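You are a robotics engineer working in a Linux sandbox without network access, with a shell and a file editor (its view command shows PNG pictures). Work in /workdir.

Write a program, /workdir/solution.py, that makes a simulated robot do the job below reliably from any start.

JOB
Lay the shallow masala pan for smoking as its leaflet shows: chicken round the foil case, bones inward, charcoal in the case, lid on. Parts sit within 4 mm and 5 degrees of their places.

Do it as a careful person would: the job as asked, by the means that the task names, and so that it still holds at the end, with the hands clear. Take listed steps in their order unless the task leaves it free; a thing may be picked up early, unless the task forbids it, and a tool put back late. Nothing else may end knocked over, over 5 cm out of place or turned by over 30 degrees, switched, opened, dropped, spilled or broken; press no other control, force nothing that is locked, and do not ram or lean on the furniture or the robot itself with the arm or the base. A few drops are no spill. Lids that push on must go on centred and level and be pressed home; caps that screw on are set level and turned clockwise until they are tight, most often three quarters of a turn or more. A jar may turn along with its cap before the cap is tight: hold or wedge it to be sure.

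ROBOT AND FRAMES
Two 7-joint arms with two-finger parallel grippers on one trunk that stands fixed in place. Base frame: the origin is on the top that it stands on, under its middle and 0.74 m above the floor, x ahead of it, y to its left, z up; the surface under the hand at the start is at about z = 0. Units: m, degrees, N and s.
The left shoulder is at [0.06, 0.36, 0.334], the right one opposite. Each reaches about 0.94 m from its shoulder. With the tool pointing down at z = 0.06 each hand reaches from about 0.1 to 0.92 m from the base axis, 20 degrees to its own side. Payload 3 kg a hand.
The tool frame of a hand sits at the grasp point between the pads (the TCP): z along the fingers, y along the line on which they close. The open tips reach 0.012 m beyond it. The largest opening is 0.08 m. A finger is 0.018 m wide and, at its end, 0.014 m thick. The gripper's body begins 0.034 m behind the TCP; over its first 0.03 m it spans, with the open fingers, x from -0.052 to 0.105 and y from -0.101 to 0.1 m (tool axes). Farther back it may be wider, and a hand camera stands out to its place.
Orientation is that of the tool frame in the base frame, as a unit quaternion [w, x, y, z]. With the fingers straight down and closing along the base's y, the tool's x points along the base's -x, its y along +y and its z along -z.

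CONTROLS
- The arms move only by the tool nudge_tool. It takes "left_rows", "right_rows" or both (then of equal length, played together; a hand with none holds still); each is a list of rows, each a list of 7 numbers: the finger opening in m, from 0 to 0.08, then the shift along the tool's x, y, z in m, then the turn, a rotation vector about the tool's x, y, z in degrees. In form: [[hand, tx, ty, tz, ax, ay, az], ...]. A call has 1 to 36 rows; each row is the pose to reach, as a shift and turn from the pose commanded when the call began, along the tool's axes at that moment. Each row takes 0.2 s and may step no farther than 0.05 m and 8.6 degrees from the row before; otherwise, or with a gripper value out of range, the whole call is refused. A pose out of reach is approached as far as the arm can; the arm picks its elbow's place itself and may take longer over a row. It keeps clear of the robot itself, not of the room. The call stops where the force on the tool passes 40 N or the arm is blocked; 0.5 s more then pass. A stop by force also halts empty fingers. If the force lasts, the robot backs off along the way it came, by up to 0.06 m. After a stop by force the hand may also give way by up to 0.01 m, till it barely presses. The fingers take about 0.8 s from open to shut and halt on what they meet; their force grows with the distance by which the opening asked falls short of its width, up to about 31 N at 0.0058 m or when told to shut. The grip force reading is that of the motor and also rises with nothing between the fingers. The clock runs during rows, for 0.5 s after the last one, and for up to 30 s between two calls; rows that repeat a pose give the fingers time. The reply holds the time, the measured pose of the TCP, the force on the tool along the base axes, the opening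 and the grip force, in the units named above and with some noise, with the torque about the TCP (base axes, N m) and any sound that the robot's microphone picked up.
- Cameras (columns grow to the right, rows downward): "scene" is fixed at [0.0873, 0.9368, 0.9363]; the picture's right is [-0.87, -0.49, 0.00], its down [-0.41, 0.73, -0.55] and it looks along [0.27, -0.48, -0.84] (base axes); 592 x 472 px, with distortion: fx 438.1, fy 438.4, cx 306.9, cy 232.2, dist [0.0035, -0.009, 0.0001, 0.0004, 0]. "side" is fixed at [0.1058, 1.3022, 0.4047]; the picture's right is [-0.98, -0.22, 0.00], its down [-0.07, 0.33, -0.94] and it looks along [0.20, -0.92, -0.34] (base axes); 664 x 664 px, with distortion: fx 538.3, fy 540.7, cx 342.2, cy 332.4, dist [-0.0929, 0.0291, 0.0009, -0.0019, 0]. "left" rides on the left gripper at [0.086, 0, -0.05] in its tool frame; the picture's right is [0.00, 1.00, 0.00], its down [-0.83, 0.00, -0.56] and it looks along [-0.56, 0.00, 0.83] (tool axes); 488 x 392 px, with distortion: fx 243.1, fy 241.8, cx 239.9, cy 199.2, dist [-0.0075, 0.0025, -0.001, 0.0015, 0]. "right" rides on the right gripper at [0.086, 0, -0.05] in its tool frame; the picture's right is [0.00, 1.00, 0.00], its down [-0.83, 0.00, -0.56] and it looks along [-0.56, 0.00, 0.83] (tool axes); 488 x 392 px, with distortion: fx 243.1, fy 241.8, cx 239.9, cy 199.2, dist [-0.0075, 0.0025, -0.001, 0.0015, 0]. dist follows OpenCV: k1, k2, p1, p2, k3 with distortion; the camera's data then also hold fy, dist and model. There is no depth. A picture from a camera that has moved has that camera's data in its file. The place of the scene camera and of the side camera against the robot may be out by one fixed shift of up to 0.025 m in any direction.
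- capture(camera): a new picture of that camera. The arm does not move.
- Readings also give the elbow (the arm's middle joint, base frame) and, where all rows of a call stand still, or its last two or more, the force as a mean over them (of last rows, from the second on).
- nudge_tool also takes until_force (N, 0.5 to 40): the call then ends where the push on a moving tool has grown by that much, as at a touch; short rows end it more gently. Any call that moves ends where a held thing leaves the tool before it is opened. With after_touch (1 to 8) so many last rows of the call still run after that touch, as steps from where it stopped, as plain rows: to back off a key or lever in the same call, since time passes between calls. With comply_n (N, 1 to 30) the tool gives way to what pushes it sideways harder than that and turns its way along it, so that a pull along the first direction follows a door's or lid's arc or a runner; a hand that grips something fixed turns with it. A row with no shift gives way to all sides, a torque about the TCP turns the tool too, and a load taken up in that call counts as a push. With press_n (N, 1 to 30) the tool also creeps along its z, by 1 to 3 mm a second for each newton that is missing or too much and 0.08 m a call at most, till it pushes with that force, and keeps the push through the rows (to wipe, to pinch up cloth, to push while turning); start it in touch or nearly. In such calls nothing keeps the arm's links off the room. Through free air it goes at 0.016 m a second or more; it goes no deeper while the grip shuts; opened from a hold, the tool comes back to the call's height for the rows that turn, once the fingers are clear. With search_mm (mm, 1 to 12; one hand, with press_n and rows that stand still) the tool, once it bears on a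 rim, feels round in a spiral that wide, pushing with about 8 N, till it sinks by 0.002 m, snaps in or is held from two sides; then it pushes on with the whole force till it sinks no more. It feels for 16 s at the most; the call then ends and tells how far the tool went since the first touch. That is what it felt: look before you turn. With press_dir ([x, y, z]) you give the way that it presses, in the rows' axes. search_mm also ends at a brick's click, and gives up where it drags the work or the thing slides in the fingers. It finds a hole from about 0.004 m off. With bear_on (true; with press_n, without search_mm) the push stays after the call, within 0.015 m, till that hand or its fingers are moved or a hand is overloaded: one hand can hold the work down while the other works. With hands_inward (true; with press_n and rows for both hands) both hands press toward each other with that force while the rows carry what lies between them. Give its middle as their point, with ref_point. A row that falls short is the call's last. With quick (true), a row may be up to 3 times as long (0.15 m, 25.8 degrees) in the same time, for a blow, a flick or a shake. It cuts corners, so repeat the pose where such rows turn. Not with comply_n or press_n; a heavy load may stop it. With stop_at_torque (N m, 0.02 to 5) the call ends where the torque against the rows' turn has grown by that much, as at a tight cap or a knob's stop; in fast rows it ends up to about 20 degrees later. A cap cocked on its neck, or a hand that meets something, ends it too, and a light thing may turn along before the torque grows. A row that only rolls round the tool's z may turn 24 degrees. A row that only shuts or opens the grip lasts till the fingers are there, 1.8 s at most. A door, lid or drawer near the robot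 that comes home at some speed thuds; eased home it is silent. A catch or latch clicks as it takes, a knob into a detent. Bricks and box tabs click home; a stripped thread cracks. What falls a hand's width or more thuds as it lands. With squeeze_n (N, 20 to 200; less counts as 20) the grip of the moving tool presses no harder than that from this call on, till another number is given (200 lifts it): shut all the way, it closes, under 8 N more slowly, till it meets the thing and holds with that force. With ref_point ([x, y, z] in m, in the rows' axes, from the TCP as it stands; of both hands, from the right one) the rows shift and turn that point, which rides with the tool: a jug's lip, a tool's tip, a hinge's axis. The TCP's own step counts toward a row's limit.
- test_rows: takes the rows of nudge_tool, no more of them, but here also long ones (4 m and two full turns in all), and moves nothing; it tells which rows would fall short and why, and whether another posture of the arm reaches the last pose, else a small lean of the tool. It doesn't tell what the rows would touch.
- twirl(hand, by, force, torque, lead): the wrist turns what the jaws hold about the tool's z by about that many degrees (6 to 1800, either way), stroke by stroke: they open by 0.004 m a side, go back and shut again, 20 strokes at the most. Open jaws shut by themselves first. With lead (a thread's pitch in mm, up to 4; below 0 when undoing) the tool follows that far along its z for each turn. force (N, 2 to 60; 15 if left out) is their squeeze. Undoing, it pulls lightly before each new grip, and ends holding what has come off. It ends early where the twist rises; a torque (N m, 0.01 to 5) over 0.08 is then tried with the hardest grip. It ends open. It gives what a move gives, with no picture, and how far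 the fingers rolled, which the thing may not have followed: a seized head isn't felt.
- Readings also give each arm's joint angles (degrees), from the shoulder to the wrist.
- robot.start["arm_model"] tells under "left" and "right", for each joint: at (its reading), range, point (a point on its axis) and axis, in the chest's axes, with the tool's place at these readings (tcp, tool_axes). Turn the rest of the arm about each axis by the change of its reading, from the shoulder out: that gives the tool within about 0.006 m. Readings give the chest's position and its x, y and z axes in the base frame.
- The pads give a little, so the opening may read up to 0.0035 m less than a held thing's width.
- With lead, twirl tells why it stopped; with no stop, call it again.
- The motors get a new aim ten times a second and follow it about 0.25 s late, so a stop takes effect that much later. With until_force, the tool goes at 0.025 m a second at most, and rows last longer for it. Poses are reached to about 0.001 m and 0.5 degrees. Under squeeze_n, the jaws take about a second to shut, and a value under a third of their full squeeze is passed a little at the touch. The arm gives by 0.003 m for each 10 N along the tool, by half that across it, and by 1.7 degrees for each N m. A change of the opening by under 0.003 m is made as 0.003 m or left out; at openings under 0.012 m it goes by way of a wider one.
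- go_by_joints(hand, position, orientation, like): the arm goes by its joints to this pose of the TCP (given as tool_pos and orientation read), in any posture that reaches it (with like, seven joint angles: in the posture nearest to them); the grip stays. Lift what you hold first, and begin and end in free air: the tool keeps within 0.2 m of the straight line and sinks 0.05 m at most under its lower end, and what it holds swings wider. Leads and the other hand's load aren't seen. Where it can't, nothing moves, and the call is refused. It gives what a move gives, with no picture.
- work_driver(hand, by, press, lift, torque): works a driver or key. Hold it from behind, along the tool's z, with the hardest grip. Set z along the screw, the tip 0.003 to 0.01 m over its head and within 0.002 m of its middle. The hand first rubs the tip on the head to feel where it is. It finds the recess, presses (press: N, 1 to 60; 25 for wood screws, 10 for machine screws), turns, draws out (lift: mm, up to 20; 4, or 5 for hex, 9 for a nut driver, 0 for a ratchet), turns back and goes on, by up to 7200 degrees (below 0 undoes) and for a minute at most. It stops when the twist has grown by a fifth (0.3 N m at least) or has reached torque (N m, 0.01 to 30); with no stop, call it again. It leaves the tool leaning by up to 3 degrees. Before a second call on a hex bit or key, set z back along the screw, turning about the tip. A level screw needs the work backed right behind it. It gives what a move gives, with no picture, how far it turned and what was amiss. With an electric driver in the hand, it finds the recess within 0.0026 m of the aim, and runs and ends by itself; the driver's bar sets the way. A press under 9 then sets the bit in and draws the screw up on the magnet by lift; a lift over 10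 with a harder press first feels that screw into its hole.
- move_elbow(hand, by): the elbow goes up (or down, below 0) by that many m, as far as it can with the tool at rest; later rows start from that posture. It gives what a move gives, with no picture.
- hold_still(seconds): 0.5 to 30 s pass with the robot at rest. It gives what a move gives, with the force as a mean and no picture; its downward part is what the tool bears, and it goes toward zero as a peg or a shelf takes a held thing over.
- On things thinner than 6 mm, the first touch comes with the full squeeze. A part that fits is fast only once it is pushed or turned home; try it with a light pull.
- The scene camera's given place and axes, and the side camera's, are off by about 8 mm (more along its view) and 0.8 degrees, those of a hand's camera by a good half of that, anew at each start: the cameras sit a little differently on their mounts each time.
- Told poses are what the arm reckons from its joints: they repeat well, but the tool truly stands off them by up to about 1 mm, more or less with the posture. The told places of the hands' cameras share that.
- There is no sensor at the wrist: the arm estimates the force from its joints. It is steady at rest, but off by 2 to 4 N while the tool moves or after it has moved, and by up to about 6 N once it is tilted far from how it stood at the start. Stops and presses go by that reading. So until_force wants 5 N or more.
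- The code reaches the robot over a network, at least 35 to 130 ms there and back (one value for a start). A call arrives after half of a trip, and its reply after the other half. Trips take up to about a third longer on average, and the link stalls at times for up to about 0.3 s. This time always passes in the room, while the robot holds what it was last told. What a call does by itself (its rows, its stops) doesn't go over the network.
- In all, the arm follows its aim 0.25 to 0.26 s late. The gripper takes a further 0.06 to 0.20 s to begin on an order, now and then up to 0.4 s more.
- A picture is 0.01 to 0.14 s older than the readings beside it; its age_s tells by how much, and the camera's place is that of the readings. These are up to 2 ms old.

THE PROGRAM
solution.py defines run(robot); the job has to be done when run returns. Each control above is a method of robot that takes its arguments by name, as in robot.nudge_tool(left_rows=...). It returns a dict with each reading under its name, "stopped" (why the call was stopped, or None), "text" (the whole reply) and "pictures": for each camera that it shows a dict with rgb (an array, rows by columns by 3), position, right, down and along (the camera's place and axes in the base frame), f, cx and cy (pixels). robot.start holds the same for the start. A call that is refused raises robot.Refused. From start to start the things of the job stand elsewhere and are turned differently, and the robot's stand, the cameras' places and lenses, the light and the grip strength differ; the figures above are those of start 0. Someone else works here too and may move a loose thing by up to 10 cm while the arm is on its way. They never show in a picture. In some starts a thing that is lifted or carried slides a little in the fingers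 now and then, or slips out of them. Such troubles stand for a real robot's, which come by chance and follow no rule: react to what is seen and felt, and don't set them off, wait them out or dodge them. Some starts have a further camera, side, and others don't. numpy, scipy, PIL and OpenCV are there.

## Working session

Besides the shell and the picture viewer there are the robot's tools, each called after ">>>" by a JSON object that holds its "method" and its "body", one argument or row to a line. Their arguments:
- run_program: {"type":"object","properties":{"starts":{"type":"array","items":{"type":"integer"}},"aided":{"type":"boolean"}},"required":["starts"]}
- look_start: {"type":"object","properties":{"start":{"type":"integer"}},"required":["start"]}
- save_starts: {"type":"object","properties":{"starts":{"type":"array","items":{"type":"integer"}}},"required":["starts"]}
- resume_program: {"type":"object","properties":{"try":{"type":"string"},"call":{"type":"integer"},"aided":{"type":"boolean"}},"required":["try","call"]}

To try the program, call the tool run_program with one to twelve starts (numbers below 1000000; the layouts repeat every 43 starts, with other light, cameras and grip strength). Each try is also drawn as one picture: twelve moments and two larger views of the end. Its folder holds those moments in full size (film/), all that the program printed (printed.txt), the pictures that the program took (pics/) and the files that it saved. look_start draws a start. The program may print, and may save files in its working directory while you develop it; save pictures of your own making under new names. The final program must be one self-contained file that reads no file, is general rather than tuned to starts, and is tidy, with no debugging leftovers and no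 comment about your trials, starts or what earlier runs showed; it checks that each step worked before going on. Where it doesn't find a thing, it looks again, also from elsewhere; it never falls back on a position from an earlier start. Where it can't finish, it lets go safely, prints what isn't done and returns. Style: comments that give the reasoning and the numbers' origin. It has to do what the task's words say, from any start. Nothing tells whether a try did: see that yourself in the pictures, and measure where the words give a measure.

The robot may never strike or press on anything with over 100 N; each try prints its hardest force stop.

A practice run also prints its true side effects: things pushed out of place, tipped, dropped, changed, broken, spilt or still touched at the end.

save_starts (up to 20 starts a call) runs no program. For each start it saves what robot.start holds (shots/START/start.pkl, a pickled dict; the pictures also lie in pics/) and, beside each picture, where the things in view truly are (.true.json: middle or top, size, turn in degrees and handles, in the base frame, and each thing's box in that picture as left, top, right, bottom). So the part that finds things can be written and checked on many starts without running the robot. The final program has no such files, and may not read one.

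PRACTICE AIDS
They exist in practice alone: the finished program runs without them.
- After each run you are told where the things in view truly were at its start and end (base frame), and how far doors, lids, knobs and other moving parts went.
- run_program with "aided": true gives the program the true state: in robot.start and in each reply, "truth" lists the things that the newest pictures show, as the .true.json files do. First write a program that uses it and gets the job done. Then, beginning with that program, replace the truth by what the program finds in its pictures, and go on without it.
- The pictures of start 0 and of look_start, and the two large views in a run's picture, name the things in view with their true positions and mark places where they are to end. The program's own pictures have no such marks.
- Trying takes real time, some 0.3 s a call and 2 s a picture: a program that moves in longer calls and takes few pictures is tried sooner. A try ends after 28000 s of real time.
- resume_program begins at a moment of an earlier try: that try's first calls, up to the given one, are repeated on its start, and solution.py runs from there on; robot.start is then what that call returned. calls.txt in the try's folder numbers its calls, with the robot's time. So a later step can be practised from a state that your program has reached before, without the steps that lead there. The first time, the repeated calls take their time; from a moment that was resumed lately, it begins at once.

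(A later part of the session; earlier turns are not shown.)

View /workdir/v/a.png

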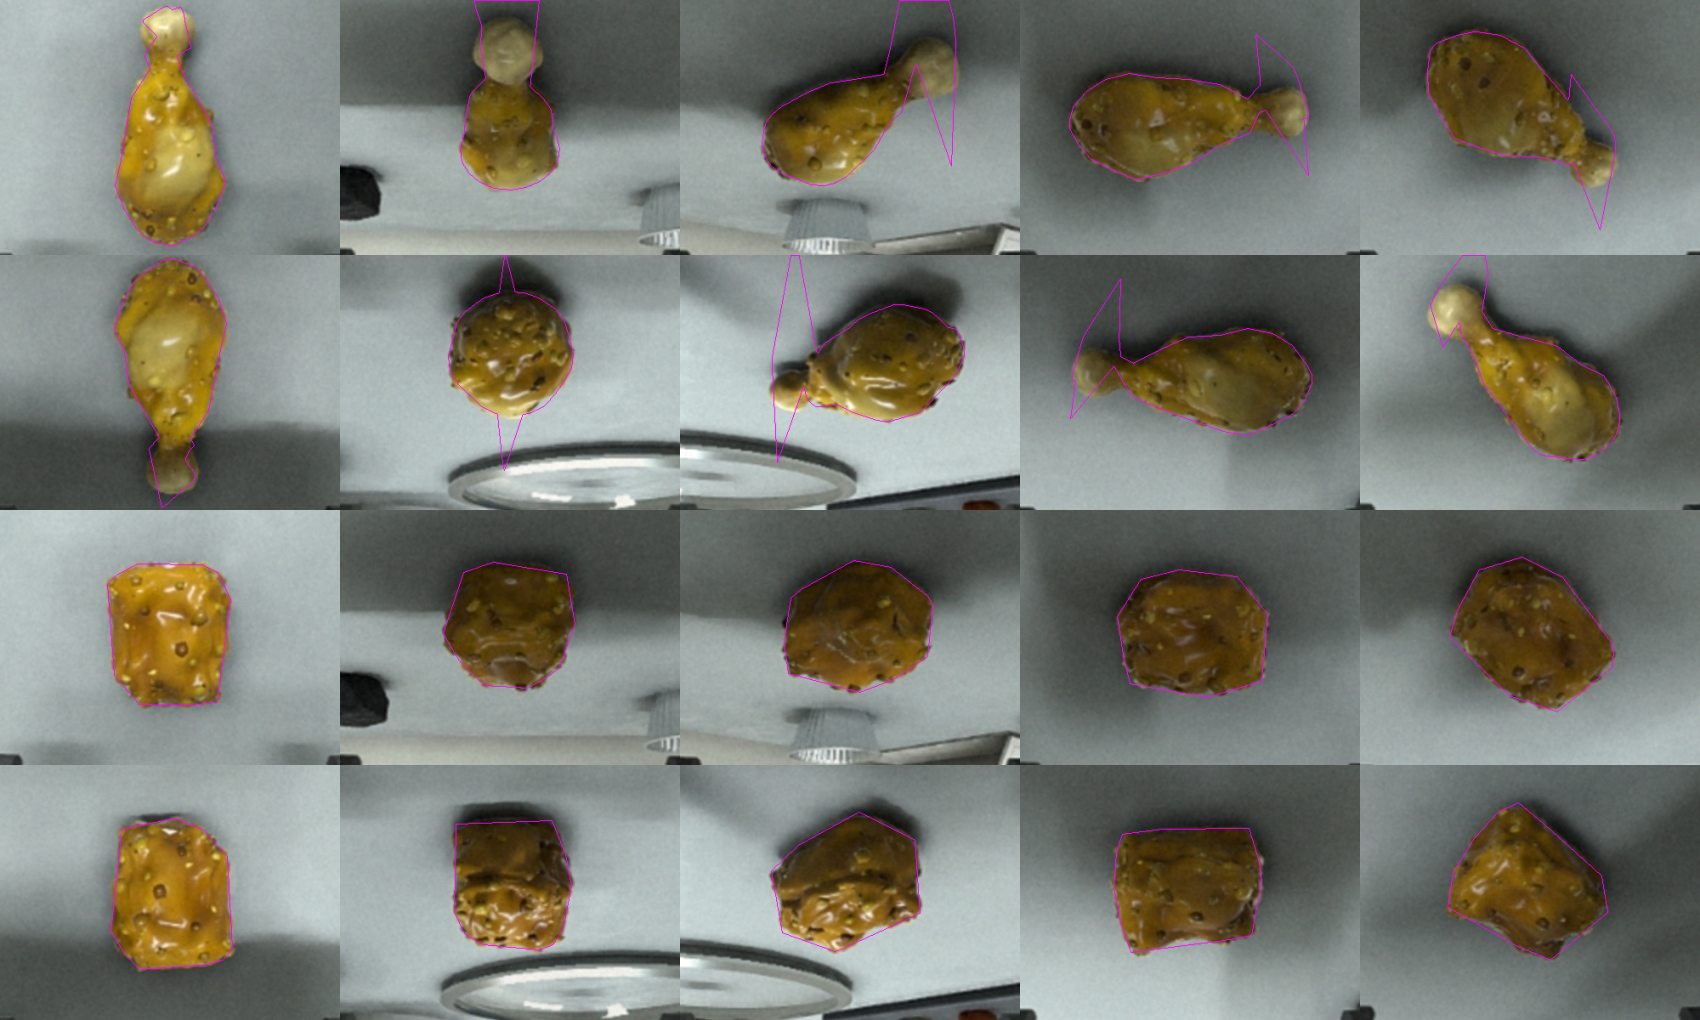

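```bash
cd /workdir && ls && cat src/00_dev.py src/10_base.py src/20_motion.py src/30_picture.py
```

```text
__pycache__
a1.py
a2.py
a3.py
a4.py
a5.py
a6.py
a7.py
a8.py
a9.py
aik.py
coalmatch.py
dump.py
dv.py
e1.py
e10.py
e11.py
e2.py
e3.py
e4.py
e5.py
e6.py
e7.py
e8.py
e9.py
exp.sh
fake.py
hull.py
hull2.py
hull3.py
leaf1.npy
lib.py
models.pkl
models2.pkl
mont.py
pics
reach.py
rect.py
runs
shapefit.py
shapes.pkl
shots
show.py
solution.py
src
start0
t1.py
t2.py
truth.py
v
def DEV(*a): print(*a)
import cv2
import numpy as np
from scipy import ndimage
from scipy.optimize import least_squares
from scipy.spatial.transform import Rotation


class Failed(Exception):
    """A step that could not be done."""


class OutOfReach(Failed):
    """The arm found no way to a pose."""


# ---------------------------------------------------------------- geometry

def rot_z(degrees):
    """Turn(s) about z; an array of angles gives an array of matrices."""
    a = np.radians(degrees)
    c, s, o = np.cos(a), np.sin(a), np.zeros_like(a)
    return np.moveaxis(np.array([[c, -s, o], [s, c, o], [o, o, o + 1]]), (0, 1), (-2, -1))


def rot_y(degrees):
    a = np.radians(degrees)
    c, s, o = np.cos(a), np.sin(a), np.zeros_like(a)
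    return np.moveaxis(np.array([[c, o, s], [o, o + 1, o], [-s, o, c]]), (0, 1), (-2, -1))


def rot_vec(radians):
    return cv2.Rodrigues(np.asarray(radians, float))[0]


class Pose:
    """A place p and a turn R. a @ b chains poses; pose(points) carries points."""

    def __init__(self, p=(0, 0, 0), R=np.eye(3)):
        self.p, self.R = np.array(p, float), np.array(R, float)

    def __matmul__(self, other):
        return Pose(self(other.p), self.R @ other.R)

    def __call__(self, points):
        return np.asarray(points) @ self.R.T + self.p

    def inv(self):
        return Pose(-self.R.T @ self.p, self.R.T)

    def shifted(self, by):
        return Pose(self.p + by, self.R)

    def at_height(self, z):
        return Pose([self.p[0], self.p[1], z], self.R)

    def nudged(self, step):
        """Shifted by step[:3] and turned about its own origin by step[3:] (outer axes)."""
        return Pose(self.p + step[:3], rot_vec(step[3:]) @ self.R)

    def toward(self, other, count):
        """So many even steps along the straight way to another pose."""
        change = np.r_[other.p - self.p, Rotation.from_matrix(other.R @ self.R.T).as_rotvec()]
        return [self.nudged(change * (i + 1) / count) for i in range(count)]

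    def gap(self, other):
        """Distance in m and angle in degrees to another pose."""
        angle = Rotation.from_matrix(self.R.T @ other.R).magnitude()
        return float(np.linalg.norm(self.p - other.p)), float(np.degrees(angle))

    @property
    def yaw(self):
        return float(np.degrees(np.arctan2(self.R[1, 0], self.R[0, 0])))


def flat(x, y, z, yaw=0.0):
    return Pose([x, y, z], rot_z(yaw))


def pointing_down(yaw, lean=0.0):
    """Tool axes with the fingers down and the hand's camera out toward the heading yaw.

    A positive lean tips the hand away from that heading, which lifts the camera.
    """
    return rot_z(yaw) @ rot_y(-lean) @ np.diag([1.0, -1.0, -1.0])


def circle(radius, z, count):
    a = np.linspace(0, 2 * np.pi, count, endpoint=False)
    return np.c_[radius * np.cos(a), radius * np.sin(a), np.full(count, z)]


def segment_distance(points, a, b):
    """Distance of points (..., n, 3) from the segment(s) a-b (..., 3)."""
    a, b = np.asarray(a, float)[..., None, :], np.asarray(b, float)[..., None, :]
    t = ((points - a) * (b - a)).sum(-1) / ((b - a) ** 2).sum(-1)
    return np.linalg.norm(points - a - np.clip(t, 0, 1)[..., None] * (b - a), axis=-1)


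# ---------------------------------------------------------------- the arms

# The chain of start["arm_model"] with all joints at zero: axes alternate between z and y.
UPPER_ARM = np.array([0.0825, 0.0, 0.316])
FOREARM = np.array([-0.0825, 0.0, 0.384])
WRIST_TO_TCP = np.array([-0.088, 0.0, 0.207])
CAMERA_AT = np.array([0.086, 0.0, -0.05])
TIP_REACH, FINGER_HALF_WIDTH, FINGER_THICKNESS = 0.012, 0.009, 0.014
TRAVEL_FLOOR = 0.080    # the pan's rim, the tallest loose thing, is 0.075 high
TRAVEL_GAP = 0.012      # kept from everything on a way by joints
MOST_ROWS = 36
NO_LOAD = np.zeros((0, 4))
WALL_X = 0.735          # where the top meets the wall behind it


def hand_balls(opening):
    """The hand as balls (x, y, z, radius) in the tool frame, from the gripper's given spans."""
    balls = []
    for side in (-1, 1):
        y = side * (opening / 2 + FINGER_THICKNESS / 2)
        balls += [(x, y, 0.005, 0.007) for x in (-0.003, 0.003)]
        balls += [(0, y + side * 0.002, -0.008, 0.010), (0, y + side * 0.007, -0.024, 0.012)]
    for y in np.linspace(-0.084, 0.084, 9):
        balls += [(0, y, -0.054, 0.020), (-0.011, y, -0.08, 0.020), (0.011, y, -0.08, 0.020)]
    balls += [(-0.036, 0, -0.066, 0.017), (-0.036, 0, -0.09, 0.017),      # cable plug
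              (-0.047, 0, -0.051, 0.007),
              (0.086, 0, -0.054, 0.022), (0.055, 0, -0.075, 0.012),       # camera and its stalk
              (0, 0, -0.13, 0.046), (0, 0.065, -0.128, 0.032), (0, -0.03, -0.128, 0.03),
              (0, 0, -0.18, 0.05), (0, 0, -0.225, 0.052)]                 # flange and last joint
    return np.array(balls)


class Arm:
    """One arm: its kinematics, its ways through the room and the calls that move it."""

    def __init__(self, robot, side, room):
        self.robot, self.side, self.room = robot, side, room
        model = robot.start["arm_model"][side]
        self.limits = np.array(model["range"], float)
        self.shoulder = np.array(robot.start["chest position"]) + model["point"][0]
        self.sense = np.sign(model["axis"][0][2])    # the left arm's z joints count backward
        self.load = NO_LOAD                          # balls round what the hand holds
        self.random = np.random.default_rng(0)
        self.reply = robot.start
        self.aim = self.pose                         # the commanded pose, from which rows count
        self.opening = min(self.width, 0.08)         # the commanded opening

    # -- readings

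    @property
    def pose(self):
        w, x, y, z = self.reply[self.side + "_orientation"]
        return Pose(self.reply[self.side + "_tool_pos"], Rotation.from_quat([x, y, z, w]).as_matrix())

    @property
    def joints(self):
        return np.array(self.reply[self.side + "_joint angles"], float)

    @property
    def width(self):
        return float(self.reply[self.side + "_grip_width"])

    # -- kinematics

    def frames(self, q):
        """TCP, tool axes, elbow and wrist for joint angles (n, 7)."""
        upper = rot_z(self.sense * q[:, 0]) @ rot_y(q[:, 1]) @ rot_z(self.sense * q[:, 2])
        fore = upper @ rot_y(q[:, 3])
        hand = fore @ rot_z(self.sense * q[:, 4]) @ rot_y(q[:, 5])
        elbow = self.shoulder + upper @ UPPER_ARM
        wrist = elbow + fore @ FOREARM
        return wrist + hand @ WRIST_TO_TCP, hand @ rot_z(self.sense * q[:, 6]), elbow, wrist

    def postures(self, pose):
        """All postures for a pose: four for each angle of the last joint, NaN where there is none."""
        q7 = np.arange(self.limits[6, 0] + 2, self.limits[6, 1], 3.0)
        hand = pose.R @ rot_z(-self.sense * q7)
        span = pose.p - hand @ WRIST_TO_TCP - self.shoulder
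        a, b = np.linalg.norm(UPPER_ARM), np.linalg.norm(FOREARM)
        found = []
        with np.errstate(invalid="ignore"):
            # The distance from shoulder to wrist fixes the elbow's bend; the same vector,
            # seen from the forearm and from the hand, then fixes the two wrist joints.
            q4 = np.degrees(np.arccos(((span ** 2).sum(1) - a * a - b * b) / (2 * a * b))
                            + np.arctan2(UPPER_ARM[0], UPPER_ARM[2]) - np.arctan2(FOREARM[0], FOREARM[2]))
            in_fore = rot_y(-q4) @ UPPER_ARM + FOREARM
            in_hand = np.einsum("nij,ni->nj", hand, span)
            for wrist_way in (1, -1):
                q6 = np.degrees(wrist_way * np.arccos(in_fore[:, 2] / np.hypot(in_hand[:, 0], in_hand[:, 2]))
                                - np.arctan2(in_hand[:, 0], in_hand[:, 2]))
                bent = np.einsum("nij,nj->ni", rot_y(q6), in_hand)
                q5 = np.degrees(np.arctan2(0, in_fore[:, 0]) - np.arctan2(bent[:, 1], bent[:, 0]))
                upper = hand @ rot_y(-q6) @ rot_z(-q5) @ rot_y(-q4)
                for way in (1, -1):
                    q1 = np.degrees(np.arctan2(way * upper[:, 1, 2], way * upper[:, 0, 2]))
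                    q2 = way * np.degrees(np.arccos(upper[:, 2, 2]))
                    q3 = np.degrees(np.arctan2(way * upper[:, 2, 1], -way * upper[:, 2, 0]))
                    found.append(np.c_[self.sense * q1, q2, self.sense * q3, q4, self.sense * q5, q6, q7])
        middle = self.limits.mean(1)
        return (np.vstack(found) - middle + 180) % 360 - 180 + middle

    def slack(self, q):
        """Degrees to the nearest joint limit."""
        return np.nan_to_num(np.minimum(q - self.limits[:, 0], self.limits[:, 1] - q).min(-1), nan=-1.0)

    # -- clearance

    def balls(self, q, hand):
        """Centres (n, m, 3) and radii of the hand's balls and of those round forearm and upper arm."""
        tcp, axes, elbow, wrist = self.frames(q)
        joint7 = tcp - axes[:, :, 2] * WRIST_TO_TCP[2]
        links = [(wrist + joint7) / 2] + [wrist + (elbow - wrist) * t for t in (0, 0.15, 0.3, 0.5, 0.75, 1)]
        links.append((elbow + self.shoulder) / 2)
        centres = np.concatenate([tcp[:, None] + np.einsum("nij,mj->nmi", axes, hand[:, :3]),
                                  np.stack(links, 1)], 1)
        # The wrist and the forearm's lower part bulge to one side, hence their larger balls.
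        return centres, np.r_[hand[:, 3], 0.06, 0.085, 0.09, 0.075, 0.075, 0.08, 0.11, 0.08]

    def clearance(self, q, load=None, floor=TRAVEL_FLOOR):
        """The least gap of each posture to the room, the other arm and this arm itself.

        The hand is to stay above the given floor, the links always above the loose things.
        """
        hand = np.vstack([self.load if load is None else load, hand_balls(0.08)])
        centres, radii = self.balls(q, hand)
        floors = np.where(np.arange(len(radii)) < len(hand), floor, TRAVEL_FLOOR)
        gaps = np.minimum(self.room.distance(centres), centres[..., 2] - floors) - radii
        other = self.room.arms["right" if self.side == "left" else "left"]
        theirs, their_radii = other.balls(other.joints[None], hand_balls(0.08))
        big = their_radii > 0.019
        apart = np.linalg.norm(centres[:, :, None] - theirs[0, big], axis=-1) - their_radii[big]
        gaps = np.minimum(gaps, apart.min(-1) - radii - 0.02)
        gaps = np.minimum(gaps, segment_distance(centres, other.shoulder * [1, 1, 0], other.shoulder) - 0.13 - radii)

        # Against itself only the hand and the wrist count: the joint limits part the rest.
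        outer, outer_radii = centres[:, :-6], radii[:-6]
        cross = rot_z(self.sense * q[:, 0]) @ np.array([0, 0.065, 0])
        foot = self.shoulder * [1, 1, 0.1]
        _, _, elbow, wrist = self.frames(q)
        own = np.minimum.reduce([
            segment_distance(outer, self.shoulder * [1, 1, 0], self.shoulder) - 0.075,
            segment_distance(outer, foot - [0.01, 0, 0], foot - [0.08, 0, 0]) - 0.10,
            segment_distance(outer, self.shoulder - cross, self.shoulder + cross) - 0.07,
            segment_distance(outer, np.broadcast_to(self.shoulder, elbow.shape), elbow) - 0.07]) - outer_radii
        palm = len(hand) - 2
        folded = segment_distance(centres[:, :palm], elbow, wrist + (elbow - wrist) * 0.2) - 0.07 - radii[:palm]
        return np.minimum.reduce([gaps.min(1), own.min(1), folded.min(1)])

    # -- planning

    def options(self, stroke, load=None):
        """Postures at stroke[0] from which the arm can follow the stroke's poses, with their costs.

        Near its own column the arm has little slack, and no one posture reaches all of
        the pan; so each stroke gets the posture that keeps farthest from the limits.
        """
        poses = [stroke[0]]
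        for a, b in zip(stroke, stroke[1:]):
            poses += a.toward(b, int(np.ceil(a.gap(b)[0] / 0.03 + 1e-6)))
        after = None
        for i, pose in reversed(list(enumerate(poses))):
            q = self.postures(pose)
            q = q[self.slack(q) > 1.5]
            if len(q) and i == 0:
                q = q[self.clearance(q, load) > TRAVEL_GAP]
            elif len(q):
                q = q[self.clearance(q, NO_LOAD, floor=-1.0) > 0.002]
            # Slack beyond 15 degrees gains nothing; an elbow swung far to the side is awkward.
            cost = 12 * np.maximum(0, 15 - self.slack(q)) + 2 * np.maximum(0, np.abs(q[:, 1]) - 55)
            if after is not None:
                swing = np.abs(q[:, None] - after[0]).max(-1)
                onward = np.maximum(after[1], cost[:, None]) + np.where(swing < 22, swing ** 2 / 10, np.inf)
                cost = onward.min(1, initial=np.inf)
            after = q[np.isfinite(cost)], cost[np.isfinite(cost)]
        return after

    def effort(self, stroke, load=None):
        """How awkward a stroke is at best; infinite if the arm can't do it."""
        return self.options(stroke, load)[1].min(initial=np.inf)

    def way_is_free(self, a, b, gap):
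        q = np.linspace(a, b, int(np.abs(b - a).max() / 2.5) + 2)
        if self.clearance(q[::4]).min() < gap or self.clearance(q).min() < gap:
            return False
        # What is carried stays within 55 degrees of hanging straight down.
        return not len(self.load) or self.frames(q)[1][:, 2, 2].max() < -np.cos(np.radians(55))

    def plan(self, goal):
        """A free way in joint space: two random trees grown toward each other, then shortened."""
        start = self.joints
        gap = min(TRAVEL_GAP, self.clearance(np.array([start, goal])).min() - 0.002)
        way = [start, goal] if self.way_is_free(start, goal, gap) else None
        trees = [[[start]], [[goal]]]
        for turn in range(0 if way else 600):
            sample = start + (goal - start) * self.random.random() + self.random.normal(0, 12 + turn / 8, 7)
            sample = np.clip(sample, self.limits[:, 0] + 10, self.limits[:, 1] - 10)
            if self.clearance(sample[None])[0] < TRAVEL_GAP:
                continue
            joined = []
            for tree in trees:
                branch = min(tree, key=lambda b: np.abs(b[-1] - sample).sum())
                if self.way_is_free(branch[-1], sample, gap):
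                    tree.append(branch + [sample])
                    joined.append(branch)
            if len(joined) == 2:
                way = joined[0] + [sample] + joined[1][::-1]
                break
        i = 0
        while way and i + 2 < len(way):
            if self.way_is_free(way[i], way[i + 2], gap):
                del way[i + 1]
            else:
                i += 1
        return way

    # -- moving

    def travel(self, stroke, then=None):
        """Go by joints to stroke[0], in a posture fit for the stroke (and near to those in then)."""
        postures, cost = self.options(stroke)
        if then is not None and len(postures) and len(then[0]):
            cost = cost + (0.7 * np.abs(postures[:, None] - then[0]).sum(-1) + then[1]).min(1)
        for _ in range(8):
            if not np.isfinite(cost).any():
                break
            goal = postures[np.argmin(cost + 0.35 * np.abs(postures - self.joints).sum(1))]
            alike = np.abs(postures - goal).max(1) < 30
            way = self.plan(goal)
            if way and not self.follow(way):
                cost[alike] += 40
                continue
            if way and self.move(stroke[0]) and (len(stroke) == 1 or self.can_follow(stroke[1:])):
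                return
            cost[alike] = np.inf
        raise OutOfReach("the %s arm finds no way to %s" % (self.side, stroke[-1].p.round(3)))

    def follow(self, way):
        """Follow a way in joint space; False if the arm has left it.

        go_by_joints picks its own way on a long move, so it is led in short legs. Where it
        refuses a leg, rows take the hand along the same line and the arm places the elbow.
        """
        legs = [way[0]]
        for a, b in zip(way, way[1:]):
            legs += list(np.linspace(a, b, int(np.ceil(np.abs(b - a).max() / 35 + 1e-6)) + 1)[1:])
        for a, b in zip(legs, legs[1:]):
            if np.abs(self.joints - a).max() > 25:
                return False
            poses = [Pose(p, R) for p, R in zip(*self.frames(np.linspace(a, b, 4)[1:])[:2])]
            x, y, z, w = Rotation.from_matrix(poses[-1].R).as_quat().tolist()
            try:
                self.reply = self.robot.go_by_joints(hand=self.side, position=poses[-1].p.tolist(),
                                                     orientation=[w, x, y, z], like=b.tolist())
                self.aim = self.pose
                DEV("leg", b.round(), (self.joints - b).round(), self.reply["stopped"], self.reply["clock"])
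            except self.robot.Refused:
                DEV("REFUSED", self.joints.round().tolist(), b.round().tolist())
                if not self.move(*poses):
                    return False
            if self.reply["stopped"]:
                return False
        return True

    def steps(self, poses, step):
        """Even steps along straight lines from the commanded pose through the given ones."""
        steps = []
        for a, b in zip([self.aim, *poses], poses):
            distance, angle = a.gap(b)
            steps += a.toward(b, int(max(1, np.ceil(distance / step), np.ceil(angle / 7))))
        return steps

    def rows(self, steps):
        rows = [self.aim.inv() @ step for step in steps]
        return {self.side + "_rows": [[self.opening, *row.p.tolist(),
                                       *Rotation.from_matrix(row.R).as_rotvec(degrees=True).tolist()] for row in rows]}

    def can_follow(self, poses):
        reply = self.robot.test_rows(**self.rows(self.steps(poses, 0.03)[:MOST_ROWS]))
        DEV("test", reply["text"][:300])
        return "every row is in reach" in reply["text"]

    def move(self, *poses, step=0.03, **limits):
        """Move in straight lines; False if the tool was stopped or fell short."""
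        steps = self.steps(poses, step)
        for first in range(0, len(steps), MOST_ROWS):
            part = steps[first:first + MOST_ROWS]
            self.reply = self.robot.nudge_tool(**self.rows(part), **limits)
            distance, angle = self.pose.gap(part[-1])
            DEV("move", part[-1].p.round(4), ((self.pose.p - part[-1].p) * 1000).round(1), round(angle, 1), self.joints.round(), self.reply[self.side + "_ft_force"], self.width, self.reply["stopped"])
            if self.reply["stopped"] or distance > 0.003 or angle > 2:
                self.aim = self.pose
                return False
            self.aim = part[-1]
        return True

    def set_grip(self, opening, **limits):
        self.opening = float(np.clip(opening, 0.0, 0.08))
        self.reply = self.robot.nudge_tool(**{self.side + "_rows": [[self.opening] + [0.0] * 6] * 2}, **limits)
        DEV("grip", opening, self.width, self.reply[self.side + "_grasp_force"], self.reply["stopped"])


class Room:
    """What the arms must keep clear of, beyond the top and the loose things on it."""

    def __init__(self, robot):
        self.arms = {side: Arm(robot, side, self) for side in ("left", "right")}
        self.leaflet = None

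    def distance(self, points):
        x, z = points[..., 0], points[..., 2]
        # The switch stands 0.015 out of the wall, from 0.38 up.
        gaps = WALL_X - x - 0.015 * (z > 0.33)
        # The mast rises from a clamp between the arms and leans back.
        gaps = np.minimum(gaps, segment_distance(points, [0, 0, 0], [-0.15, 0, 1.0]) - 0.09)
        # A leaflet is a wedge: 0.42 wide, 0.265 high, its face leaning back by 30 degrees.
        # Until it has been seen, it may stand anywhere along the wall.
        if self.leaflet is None:
            depth, aside = x - 0.51, np.zeros_like(x)
        else:
            local = self.leaflet.inv()(points)
            depth, aside = local[..., 0], np.abs(local[..., 1]) - 0.21
        outside = np.stack([0.5 * z - 0.866 * depth, aside, z - 0.265])
        wedge = np.linalg.norm(np.maximum(outside, 0), axis=0) + np.minimum(outside.max(0), 0)
        return np.minimum(gaps, wedge)


# ---------------------------------------------------------------- pictures

class Picture:
    """A picture with its camera. mount is the camera's true pose in its told one."""

    def __init__(self, data, mount=None, opening=None):
        self.rgb = np.asarray(data["rgb"], np.float32)
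        self.told = Pose(data["position"], np.array([data["right"], data["down"], data["along"]]).T)
        self.pose = self.told @ (mount or Pose())
        self.K = np.array([[data["f"], 0, data["cx"]], [0, data.get("fy", data["f"]), data["cy"]], [0, 0, 1]])
        self.dist = np.array(data.get("dist", [0.0] * 5), float)
        self.opening = opening

    def project(self, points):
        """Pixels (..., 2) of points in the base frame; far outside for those behind or beside it."""
        local = self.pose.inv()(points)
        x, y = np.moveaxis(local[..., :2] / np.maximum(local[..., 2:], 1e-4), -1, 0)
        k1, k2, p1, p2, k3 = self.dist
        r2 = np.minimum(x * x + y * y, 2.0)
        gain = 1 + r2 * (k1 + r2 * (k2 + r2 * k3))
        x, y = (x * gain + 2 * p1 * x * y + p2 * (r2 + 2 * x * x),
                y * gain + 2 * p2 * x * y + p1 * (r2 + 2 * y * y))
        return np.stack([x * self.K[0, 0] + self.K[0, 2], y * self.K[1, 1] + self.K[1, 2]], -1)

    def rays(self, pixels):
        """Unit directions (n, 3) of pixels, in the camera's own axes."""
        plane = cv2.undistortPoints(np.asarray(pixels, float).reshape(-1, 1, 2), self.K, self.dist)[:, 0]
        rays = np.c_[plane, np.ones(len(plane))]
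        return rays / np.linalg.norm(rays, axis=1, keepdims=True)

    def on_level(self, pixels, z):
        """Where the pixels' rays meet the height z."""
        rays = self.rays(pixels) @ self.pose.R.T
        return self.pose.p + rays * (z - self.pose.p[2]) / np.minimum(rays[:, 2:], -1e-3)
```

```bash
cd /workdir && cat src/dev_help.py dv.py exp.sh shapefit.py truth.py show.py mont.py; cat e7.py
```

```text
np.set_printoptions(suppress=True,linewidth=220)
def tr(rep,name,near=None):
    T=[t for t in rep['truth'] if name in t['name']]
    if near is not None: T.sort(key=lambda t:np.linalg.norm(np.array(t['centre'][:2])-near[:2]))
    return T[0] if T else None
def tpose(t): return flat(*t['centre'],t['yaw'])
def park(room):
    R=room.arms['right']; R.travel([Pose([0.20,-0.70,0.42],pointing_down(90))])
import pickle
LOG=[]
def snap(robot,L,tag,name=None,near=None):
    r=robot.capture(camera='left')
    LOG.append((tag,dict({k:v for k,v in L.reply.items()},**r)))
    if name:
        t=tr(r,name,near if near is not None else L.pose.p)
        if t:
            rel=Pose(L.pose.p,rot_z(L.pose.yaw)).inv()(t['centre'])
            print('SNAP',tag,t['centre'],t['yaw'],t['tilt'],t['foot_top_z'],'rel',(rel*1000).round(1),round((t['yaw']-L.pose.yaw+180)%360-180,1),'w',L.width)
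    return r
def run(robot):
    try: work(robot)
    finally: pickle.dump(LOG,open('log.pkl','wb'))
def view_pose(t,az,el,d):
    R=pointing_down(az,el-56); cam=np.array(t)+rot_z(az)@[d*np.cos(np.radians(el)),0,d*np.sin(np.radians(el))]
    return Pose(cam-R@CAMERA_AT,R)
def setup(robot):
    room=Room(robot); S=robot.start
    lf=tr(S,'smoking'); p=tr(S,'masala')
    room.leaflet=flat(*lf['centre'][:2],0,lf['yaw']+90)@flat(-0.0965,0,0) if lf else flat(0.53,p['centre'][1]+0.19,0)
    park(room)
    return room,room.arms['left'],S
import glob,pickle,json,sys
for f in ['src/00_dev.py','src/10_base.py','src/20_motion.py']+sorted(glob.glob('src/[3-7]*.py'))+['src/dev_help.py']: exec(compile(open(f).read(),f,'exec'))
from mont import mont
def log(run): return pickle.load(open(glob.glob(f'runs/{run}_*/log.pkl')[0],'rb'))
#!/bin/bash
# usage: exp.sh experiment.py  -> solution.py
cd /workdir; cat src/00_dev.py src/10_base.py src/20_motion.py $(ls src/3*.py src/4*.py 2>/dev/null) src/dev_help.py $1 > solution.py; python3 -m py_compile solution.py
from dv import *
D=pickle.load(open('models2.pkl','rb'))
def cont(a):
    big=cv2.resize(a.astype(np.float32),None,fx=4,fy=4,interpolation=cv2.INTER_CUBIC)>0.5
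    c=max(cv2.findContours(big.astype(np.uint8),cv2.RETR_EXTERNAL,cv2.CHAIN_APPROX_NONE)[0],key=len)[:,0]
    return (c[::6]+0.5)/4-0.5
def sd(P,parts,pts):
    out=[]
    for part in parts:
        px=P.project(part); h=px[cv2.convexHull(px.astype(np.float32),returnPoints=False)[:,0]]
        e=np.roll(h,-1,0)-h; l=np.linalg.norm(e,axis=1)+1e-9; d=pts[:,None]-h
        side=((d[...,0]*e[:,1]-d[...,1]*e[:,0])/l).max(1)
        t=((d*e).sum(-1)/l**2).clip(0,1); dist=np.linalg.norm(d-t[...,None]*e,axis=-1).min(1)
        out.append(np.where(side>0,dist,side))
    return np.min(out,0)
def slabs(T):
    a=np.linspace(0,2*np.pi,20,endpoint=False)
    R=[np.c_[np.full(20,x),cy+ry*np.cos(a),cz+rz*np.sin(a)]/1000 for x,cy,cz,ry,rz in T]
    return [np.vstack(p) for p in zip(R,R[1:])]
def views(k): return [(Picture(d),cont(a)) for t,d,a in D[k]['views']]
def res(V,parts): return np.concatenate([(sd(P,parts,c)+0.125)*np.linalg.norm(P.pose.p)/0.243 for P,c in V])
def draw(V,parts,out):
    ims=[]
    for P,c in V[::2]:
        u,v=P.project(np.zeros(3)); k=2.0; M=np.array([[k,0,200-u*k],[0,k,150-v*k]]); im=cv2.warpAffine(P.rgb,M,(400,300),flags=cv2.INTER_CUBIC).clip(0,255).astype(np.uint8)[...,::-1].copy()
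        m=np.zeros((300,400),np.uint8)
        for p in parts: cv2.fillConvexPoly(m,cv2.convexHull((P.project(p)@M[:,:2].T+M[:,2]).round().astype(np.int32)),1)
        cv2.drawContours(im,cv2.findContours(m,0,1)[0],-1,(255,0,255),1); ims.append(im)
    return ims
if __name__=='__main__':
    V=views('drum')
    xs=np.array([-38.5,-37,-33,-28,-24,-19,-10,0,10,18,26,32,36,38.])
    r0=np.array([2,5,7.5,6,6,9,11,13.5,15.5,16,14.5,11,7,3.])
    T0=np.c_[xs,0*xs,0*xs-1,r0,r0*0.92]
    def f(x):
        T=T0.copy(); T[:,1:]=x[:-2].reshape(-1,4); T[[0,-1],0]=x[-2:]
        return np.r_[res(V,slabs(T)),0.5*np.diff(T[:,1:3],axis=0).ravel(),0.3*(T[:,3]-T[:,4])],T
    s=least_squares(lambda x:f(x)[0],np.r_[T0[:,1:].ravel(),xs[[0,-1]]],diff_step=None,x_scale=1,max_nfev=12,loss='soft_l1',f_scale=1.0)
    T=f(s.x)[1]; r=res(V,slabs(T)); print(T.round(1).tolist(),r.std(),r.mean()); ims=draw(V,slabs(T),'')
    V=views('thigh'); NV=30
    i=np.arange(NV)+0.5; z=1-2*i/NV; a=i*2.39996; d=np.c_[np.sqrt(1-z*z)*np.cos(a),np.sqrt(1-z*z)*np.sin(a),z]
    H=D['thigh']['V']; sel=[int(np.argmax(H[:,0]))]
    while len(sel)<NV: sel.append(int(np.argmax(np.linalg.norm(H[:,None]-H[sel],axis=-1).min(1))))
    X0=H[sel]*1000*0.97
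    s=least_squares(lambda x:np.r_[res(V,[x.reshape(-1,3)/1000]),0.3*(x-X0.ravel())],X0.ravel(),max_nfev=20,loss='soft_l1')
    X=s.x.reshape(-1,3); r=res(V,[X/1000]); print(X.round(1).tolist(),r.std(),r.mean(),X.min(0),X.max(0)); ims+=draw(V,[X/1000],'')
    pickle.dump(dict(drum=T,thigh=X),open('shapes.pkl','wb')); mont(ims,'v/a.png',5,340,['']*20)
import pickle,json,glob,sys
import numpy as np
def things(s):
    T={}
    for f in glob.glob(f'shots/{s}/pics/*.true.json'):
        for t in json.load(open(f))['things']: T[(t['name'],tuple(t['centre']))]=t
    return [T[k] for k in sorted(T)]
if __name__=='__main__':
  for s in list(range(46))+[86,87]:
    T=things(s); d=pickle.load(open(f'shots/{s}/start.pkl','rb'))
    o=f'{s:2d} '
    for n in ['pan','lid','case','charcoal','leaflet']:
        t=[t for t in T if (t['name'].endswith(n) or t['name'].startswith(n))]
        o+=f' {n}:'+(f"{t[0]['centre'][0]:.3f},{t[0]['centre'][1]:.3f},{t[0]['yaw']:4.0f}" if t else '------')
    c=[t for t in T if 'marin' in t['name']]
    m=np.mean([t['centre'] for t in c],0)
    o+=f" tray {m[0]:.3f},{m[1]:.3f},{np.mean([t['yaw'] for t in c]):3.0f} n{len(c)} R{d['right_tool_pos'][:2]} {len(d['pictures'])}"
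    print(o)
  print({(t['name'],tuple(t['size'])) for s in range(43) for t in things(s)})
from dv import *
D=dict(log(sys.argv[1])); tags=sys.argv[2:]
def im(t): return cv2.cvtColor(np.asarray(D[t]['pictures']['left']['rgb'],np.uint8),cv2.COLOR_RGB2BGR)
mont([im(t) for t in tags],'v/a.png',3,488,tags)
import sys,cv2,numpy as np
def mont(files,out,cols=3,w=592,labels=None):
    ims=[]
    for i,f in enumerate(files):
        im=cv2.imread(f) if isinstance(f,str) else f
        if im is None: im=np.zeros((100,100,3),np.uint8)
        im=cv2.resize(im,(w,int(im.shape[0]*w/im.shape[1])),interpolation=cv2.INTER_AREA if w<im.shape[1] else cv2.INTER_CUBIC)
        lab=labels[i] if labels else (f if isinstance(f,str) else '')
        cv2.putText(im,str(lab)[-38:],(3,14),0,0.45,(0,255,0),1)
        ims.append(im)
    h=max(i.shape[0] for i in ims)
    ims=[np.pad(i,((0,h-i.shape[0]),(0,0),(0,0))) for i in ims]
    while len(ims)%cols: ims.append(np.zeros_like(ims[0]))
    cv2.imwrite(out,np.vstack([np.hstack(ims[i:i+cols]) for i in range(0,len(ims),cols)]))
if __name__=='__main__':
    mont(sys.argv[4:],sys.argv[1],int(sys.argv[2]),int(sys.argv[3]))
def rot_x(d): return rot_vec([np.radians(d),0,0])
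def best(L,sts):
    c=[L.options(st)[1].min(initial=np.inf) for st in sts]; print('COST',np.round(c)); return sts[int(np.argmin(np.array(c)+5*np.arange(len(c))))]
def pick(robot,L,g,w,tag,name,**k):
    L.set_grip(w); L.travel([g.at_height(0.12),g]); snap(robot,L,f'{tag} hover',name); L.move(g.at_height(g.p[2]+0.04)); snap(robot,L,f'{tag} low',name)
    L.move(g,step=0.008); L.set_grip(0,squeeze_n=k.get('sq',20)); snap(robot,L,f'{tag} shut',name); L.move(g.at_height(0.13))
def put(robot,L,st,tag,name,near,play=0.008):
    g=st[-1]; L.travel(st); snap(robot,L,f'{tag} over',name); L.move(*st[1:-1],g.shifted([0,0,0.02])); snap(robot,L,f'{tag} near',name)
    L.move(g,step=0.003); print('FORCE',L.reply['left_ft_force'],((L.pose.p-g.p)*1000).round(1)); L.set_grip(L.width+play); L.load=np.zeros((0,4))
    L.move(g.shifted([0,0,0.035]),step=0.01); snap(robot,L,f'{tag} off',name,near); L.move(*st[-2::-1]); return snap(robot,L,f'{tag} set',name,near)
def work(robot):
    room,L,S=setup(robot)
    p=tr(S,'masala'); pan=flat(*p['centre'][:2],0,(p['yaw']+90)%180-90)
    L.set_grip(0.08)
    R=pointing_down(180,22); L.travel([Pose(np.array([0.40,0.30,0.62])-R@CAMERA_AT,R)]); snap(robot,L,'overview')
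    for az,el in ((180,60),(90,65),(-90,65),(0,80)):
        try: L.travel([view_pose([*(pan.p+rot_z(az)@[-0.03,0,0])[:2],0.075],az,el,0.25)]); snap(robot,L,f'calib {az}')
        except Failed as e: print('SKIP',e)
    c=np.array(tr(S,'case')['centre'])
    pick(robot,L,best(L,[[g.at_height(0.12),g] for g in [Pose([c[0],c[1],0.024],pointing_down(y)) for y in (180,150,210,120,240,90,270)]])[1],0.08,'case','case')
    g=Pose([*pan.p[:2],0.032],pointing_down(180)); put(robot,L,[g.at_height(0.13),g],'case','case',pan.p,0.012)
    drums=sorted([t for t in S['truth'] if 'drum' in t['name']],key=lambda t:t['centre'][0])
    chunks=sorted([t for t in S['truth'] if 'thigh' in t['name']],key=lambda t:t['centre'][0])
    mid=np.mean([t['centre'] for t in drums+chunks],0)
    jobs=list(zip(drums,(10,130,250,50,170,290),[0.075]*6))+list(zip(chunks,(90,210,330),[0.083]*3))
    for i,(t,a,r) in enumerate(jobs):
        name='drum' if i<6 else 'thigh'; lean=35 if i<6 else 42
        grip=Pose([0.002 if i<6 else -0.002,0,0.002],pointing_down(0,lean)); P=tpose(t)
        if name=='thigh':
            g=P@Pose([0,0,0.004],pointing_down(90)); pick(robot,L,g,0.064,f'{i}pre',name); g2=g.shifted(P.R@[0,0.08,0.0003])
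            P=tpose(tr(put(robot,L,[g2.at_height(0.12),g2],f'{i}pre',name,g2.p),name,g2.p))
        pick(robot,L,P@grip,0.044 if i<6 else 0.052,i,name)
        goal=pan@Pose(rot_z(a)@[r,0,P.p[2]+0.0043],rot_z(a)); g=goal@grip; L.load=np.array([[*(grip.inv()([x,0,0])),0.017] for x in (-0.025,0,0.022)])
        st=best(L,[[g.at_height(0.12).shifted(-s*goal.R[:,0]),g.at_height(0.07).shifted(-0.002*goal.R[:,0]),g] for s in (0.005,0.05)])
        t=tr(put(robot,L,st,i,name,goal.p,0.008 if i<6 else 0.006),name,goal.p); print('RESULT',i,a,(goal.inv()(t['centre'])*1000).round(1),round((t['yaw']-goal.yaw+180)%360-180,1),t['tilt'])
    for az in (180,90,-90):
        try: L.travel([view_pose([*(pan.p+rot_z(az)@[-0.03,0,0])[:2],0.02],az,80,0.24)]); snap(robot,L,f'pan {az}')
        except Failed as e: print('SKIP',e)
    c=tr(S,'charcoal'); M=flat(*c['centre'][:2],0.012,c['yaw']-90)
    G=min([Pose([0,0,0.005],pointing_down(y,l)) for y in (0,180) for l in (0,15,-15)],key=lambda G:L.options([(M@G).at_height(0.12),M@G])[1].min(initial=np.inf))
    pick(robot,L,M@G,0.045,'coal0','charcoal')
    G2=Pose([0.010,0,0.006],pointing_down(180,52)); UP=Pose([0,0,0.0045],rot_y(-92))
    cands=[flat(mid[0],mid[1],0.016,y) for y in range(0,360,45)]
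    cs=[L.options([(W@G2).at_height(0.13),W@G2])[1].min(initial=np.inf) for W in cands]; print('COSTS',np.round(cs)); W=cands[int(np.argmin(cs))]
    g=W@G; c=tr(put(robot,L,[g.at_height(0.12),g],'coal0','charcoal',W.p),'charcoal'); M=flat(*c['centre'],c['yaw']-90)
    pick(robot,L,M@G2,0.04,'coal1','charcoal')
    st=best(L,[[(W@UP@G2).at_height(0.14),W@UP@G2] for W in cands])
    c=tr(put(robot,L,st,'coal1','charcoal',W.p),'charcoal'); print(c); B=tpose(c)
    for az in (180,90,0,-90):
        for el in (80,40):
            g=view_pose(B.p,az,el,0.125)
            try: L.travel([g.at_height(0.13),g]); L.move(g); snap(robot,L,f'stand {az} {el}','charcoal'); L.move(g.at_height(0.13))
            except Failed as e: print('SKIP',e)
    G3=Pose([0,0,0.0165+0.012-0.007],pointing_down(180)); pick(robot,L,B@G3,0.04,'coal2','charcoal')
    g=pan@Pose([0,0,0.009+0.0168])@G3; print(tr(put(robot,L,[g.at_height(0.13),g],'coal2','charcoal',pan.p,0.005),'charcoal'))
    c=tr(S,'lid')['centre']; g=Pose([c[0],c[1],0.05],pointing_down(180)); pick(robot,L,g,0.06,'lid','lid',sq=200)
    L.move(g.at_height(0.16)); g=Pose([*pan.p[:2],0.16],pointing_down(180)); L.move(g); snap(robot,L,'lid over','lid'); L.move(g.at_height(0.132)); snap(robot,L,'lid near','lid')
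    L.move(g.at_height(0.105),step=0.001,until_force=9); print('LID',L.pose.p,L.reply['left_ft_force']); L.set_grip(0.06); snap(robot,L,'lid open','lid'); L.move(g.at_height(0.2)); snap(robot,L,'lid set','lid')
```

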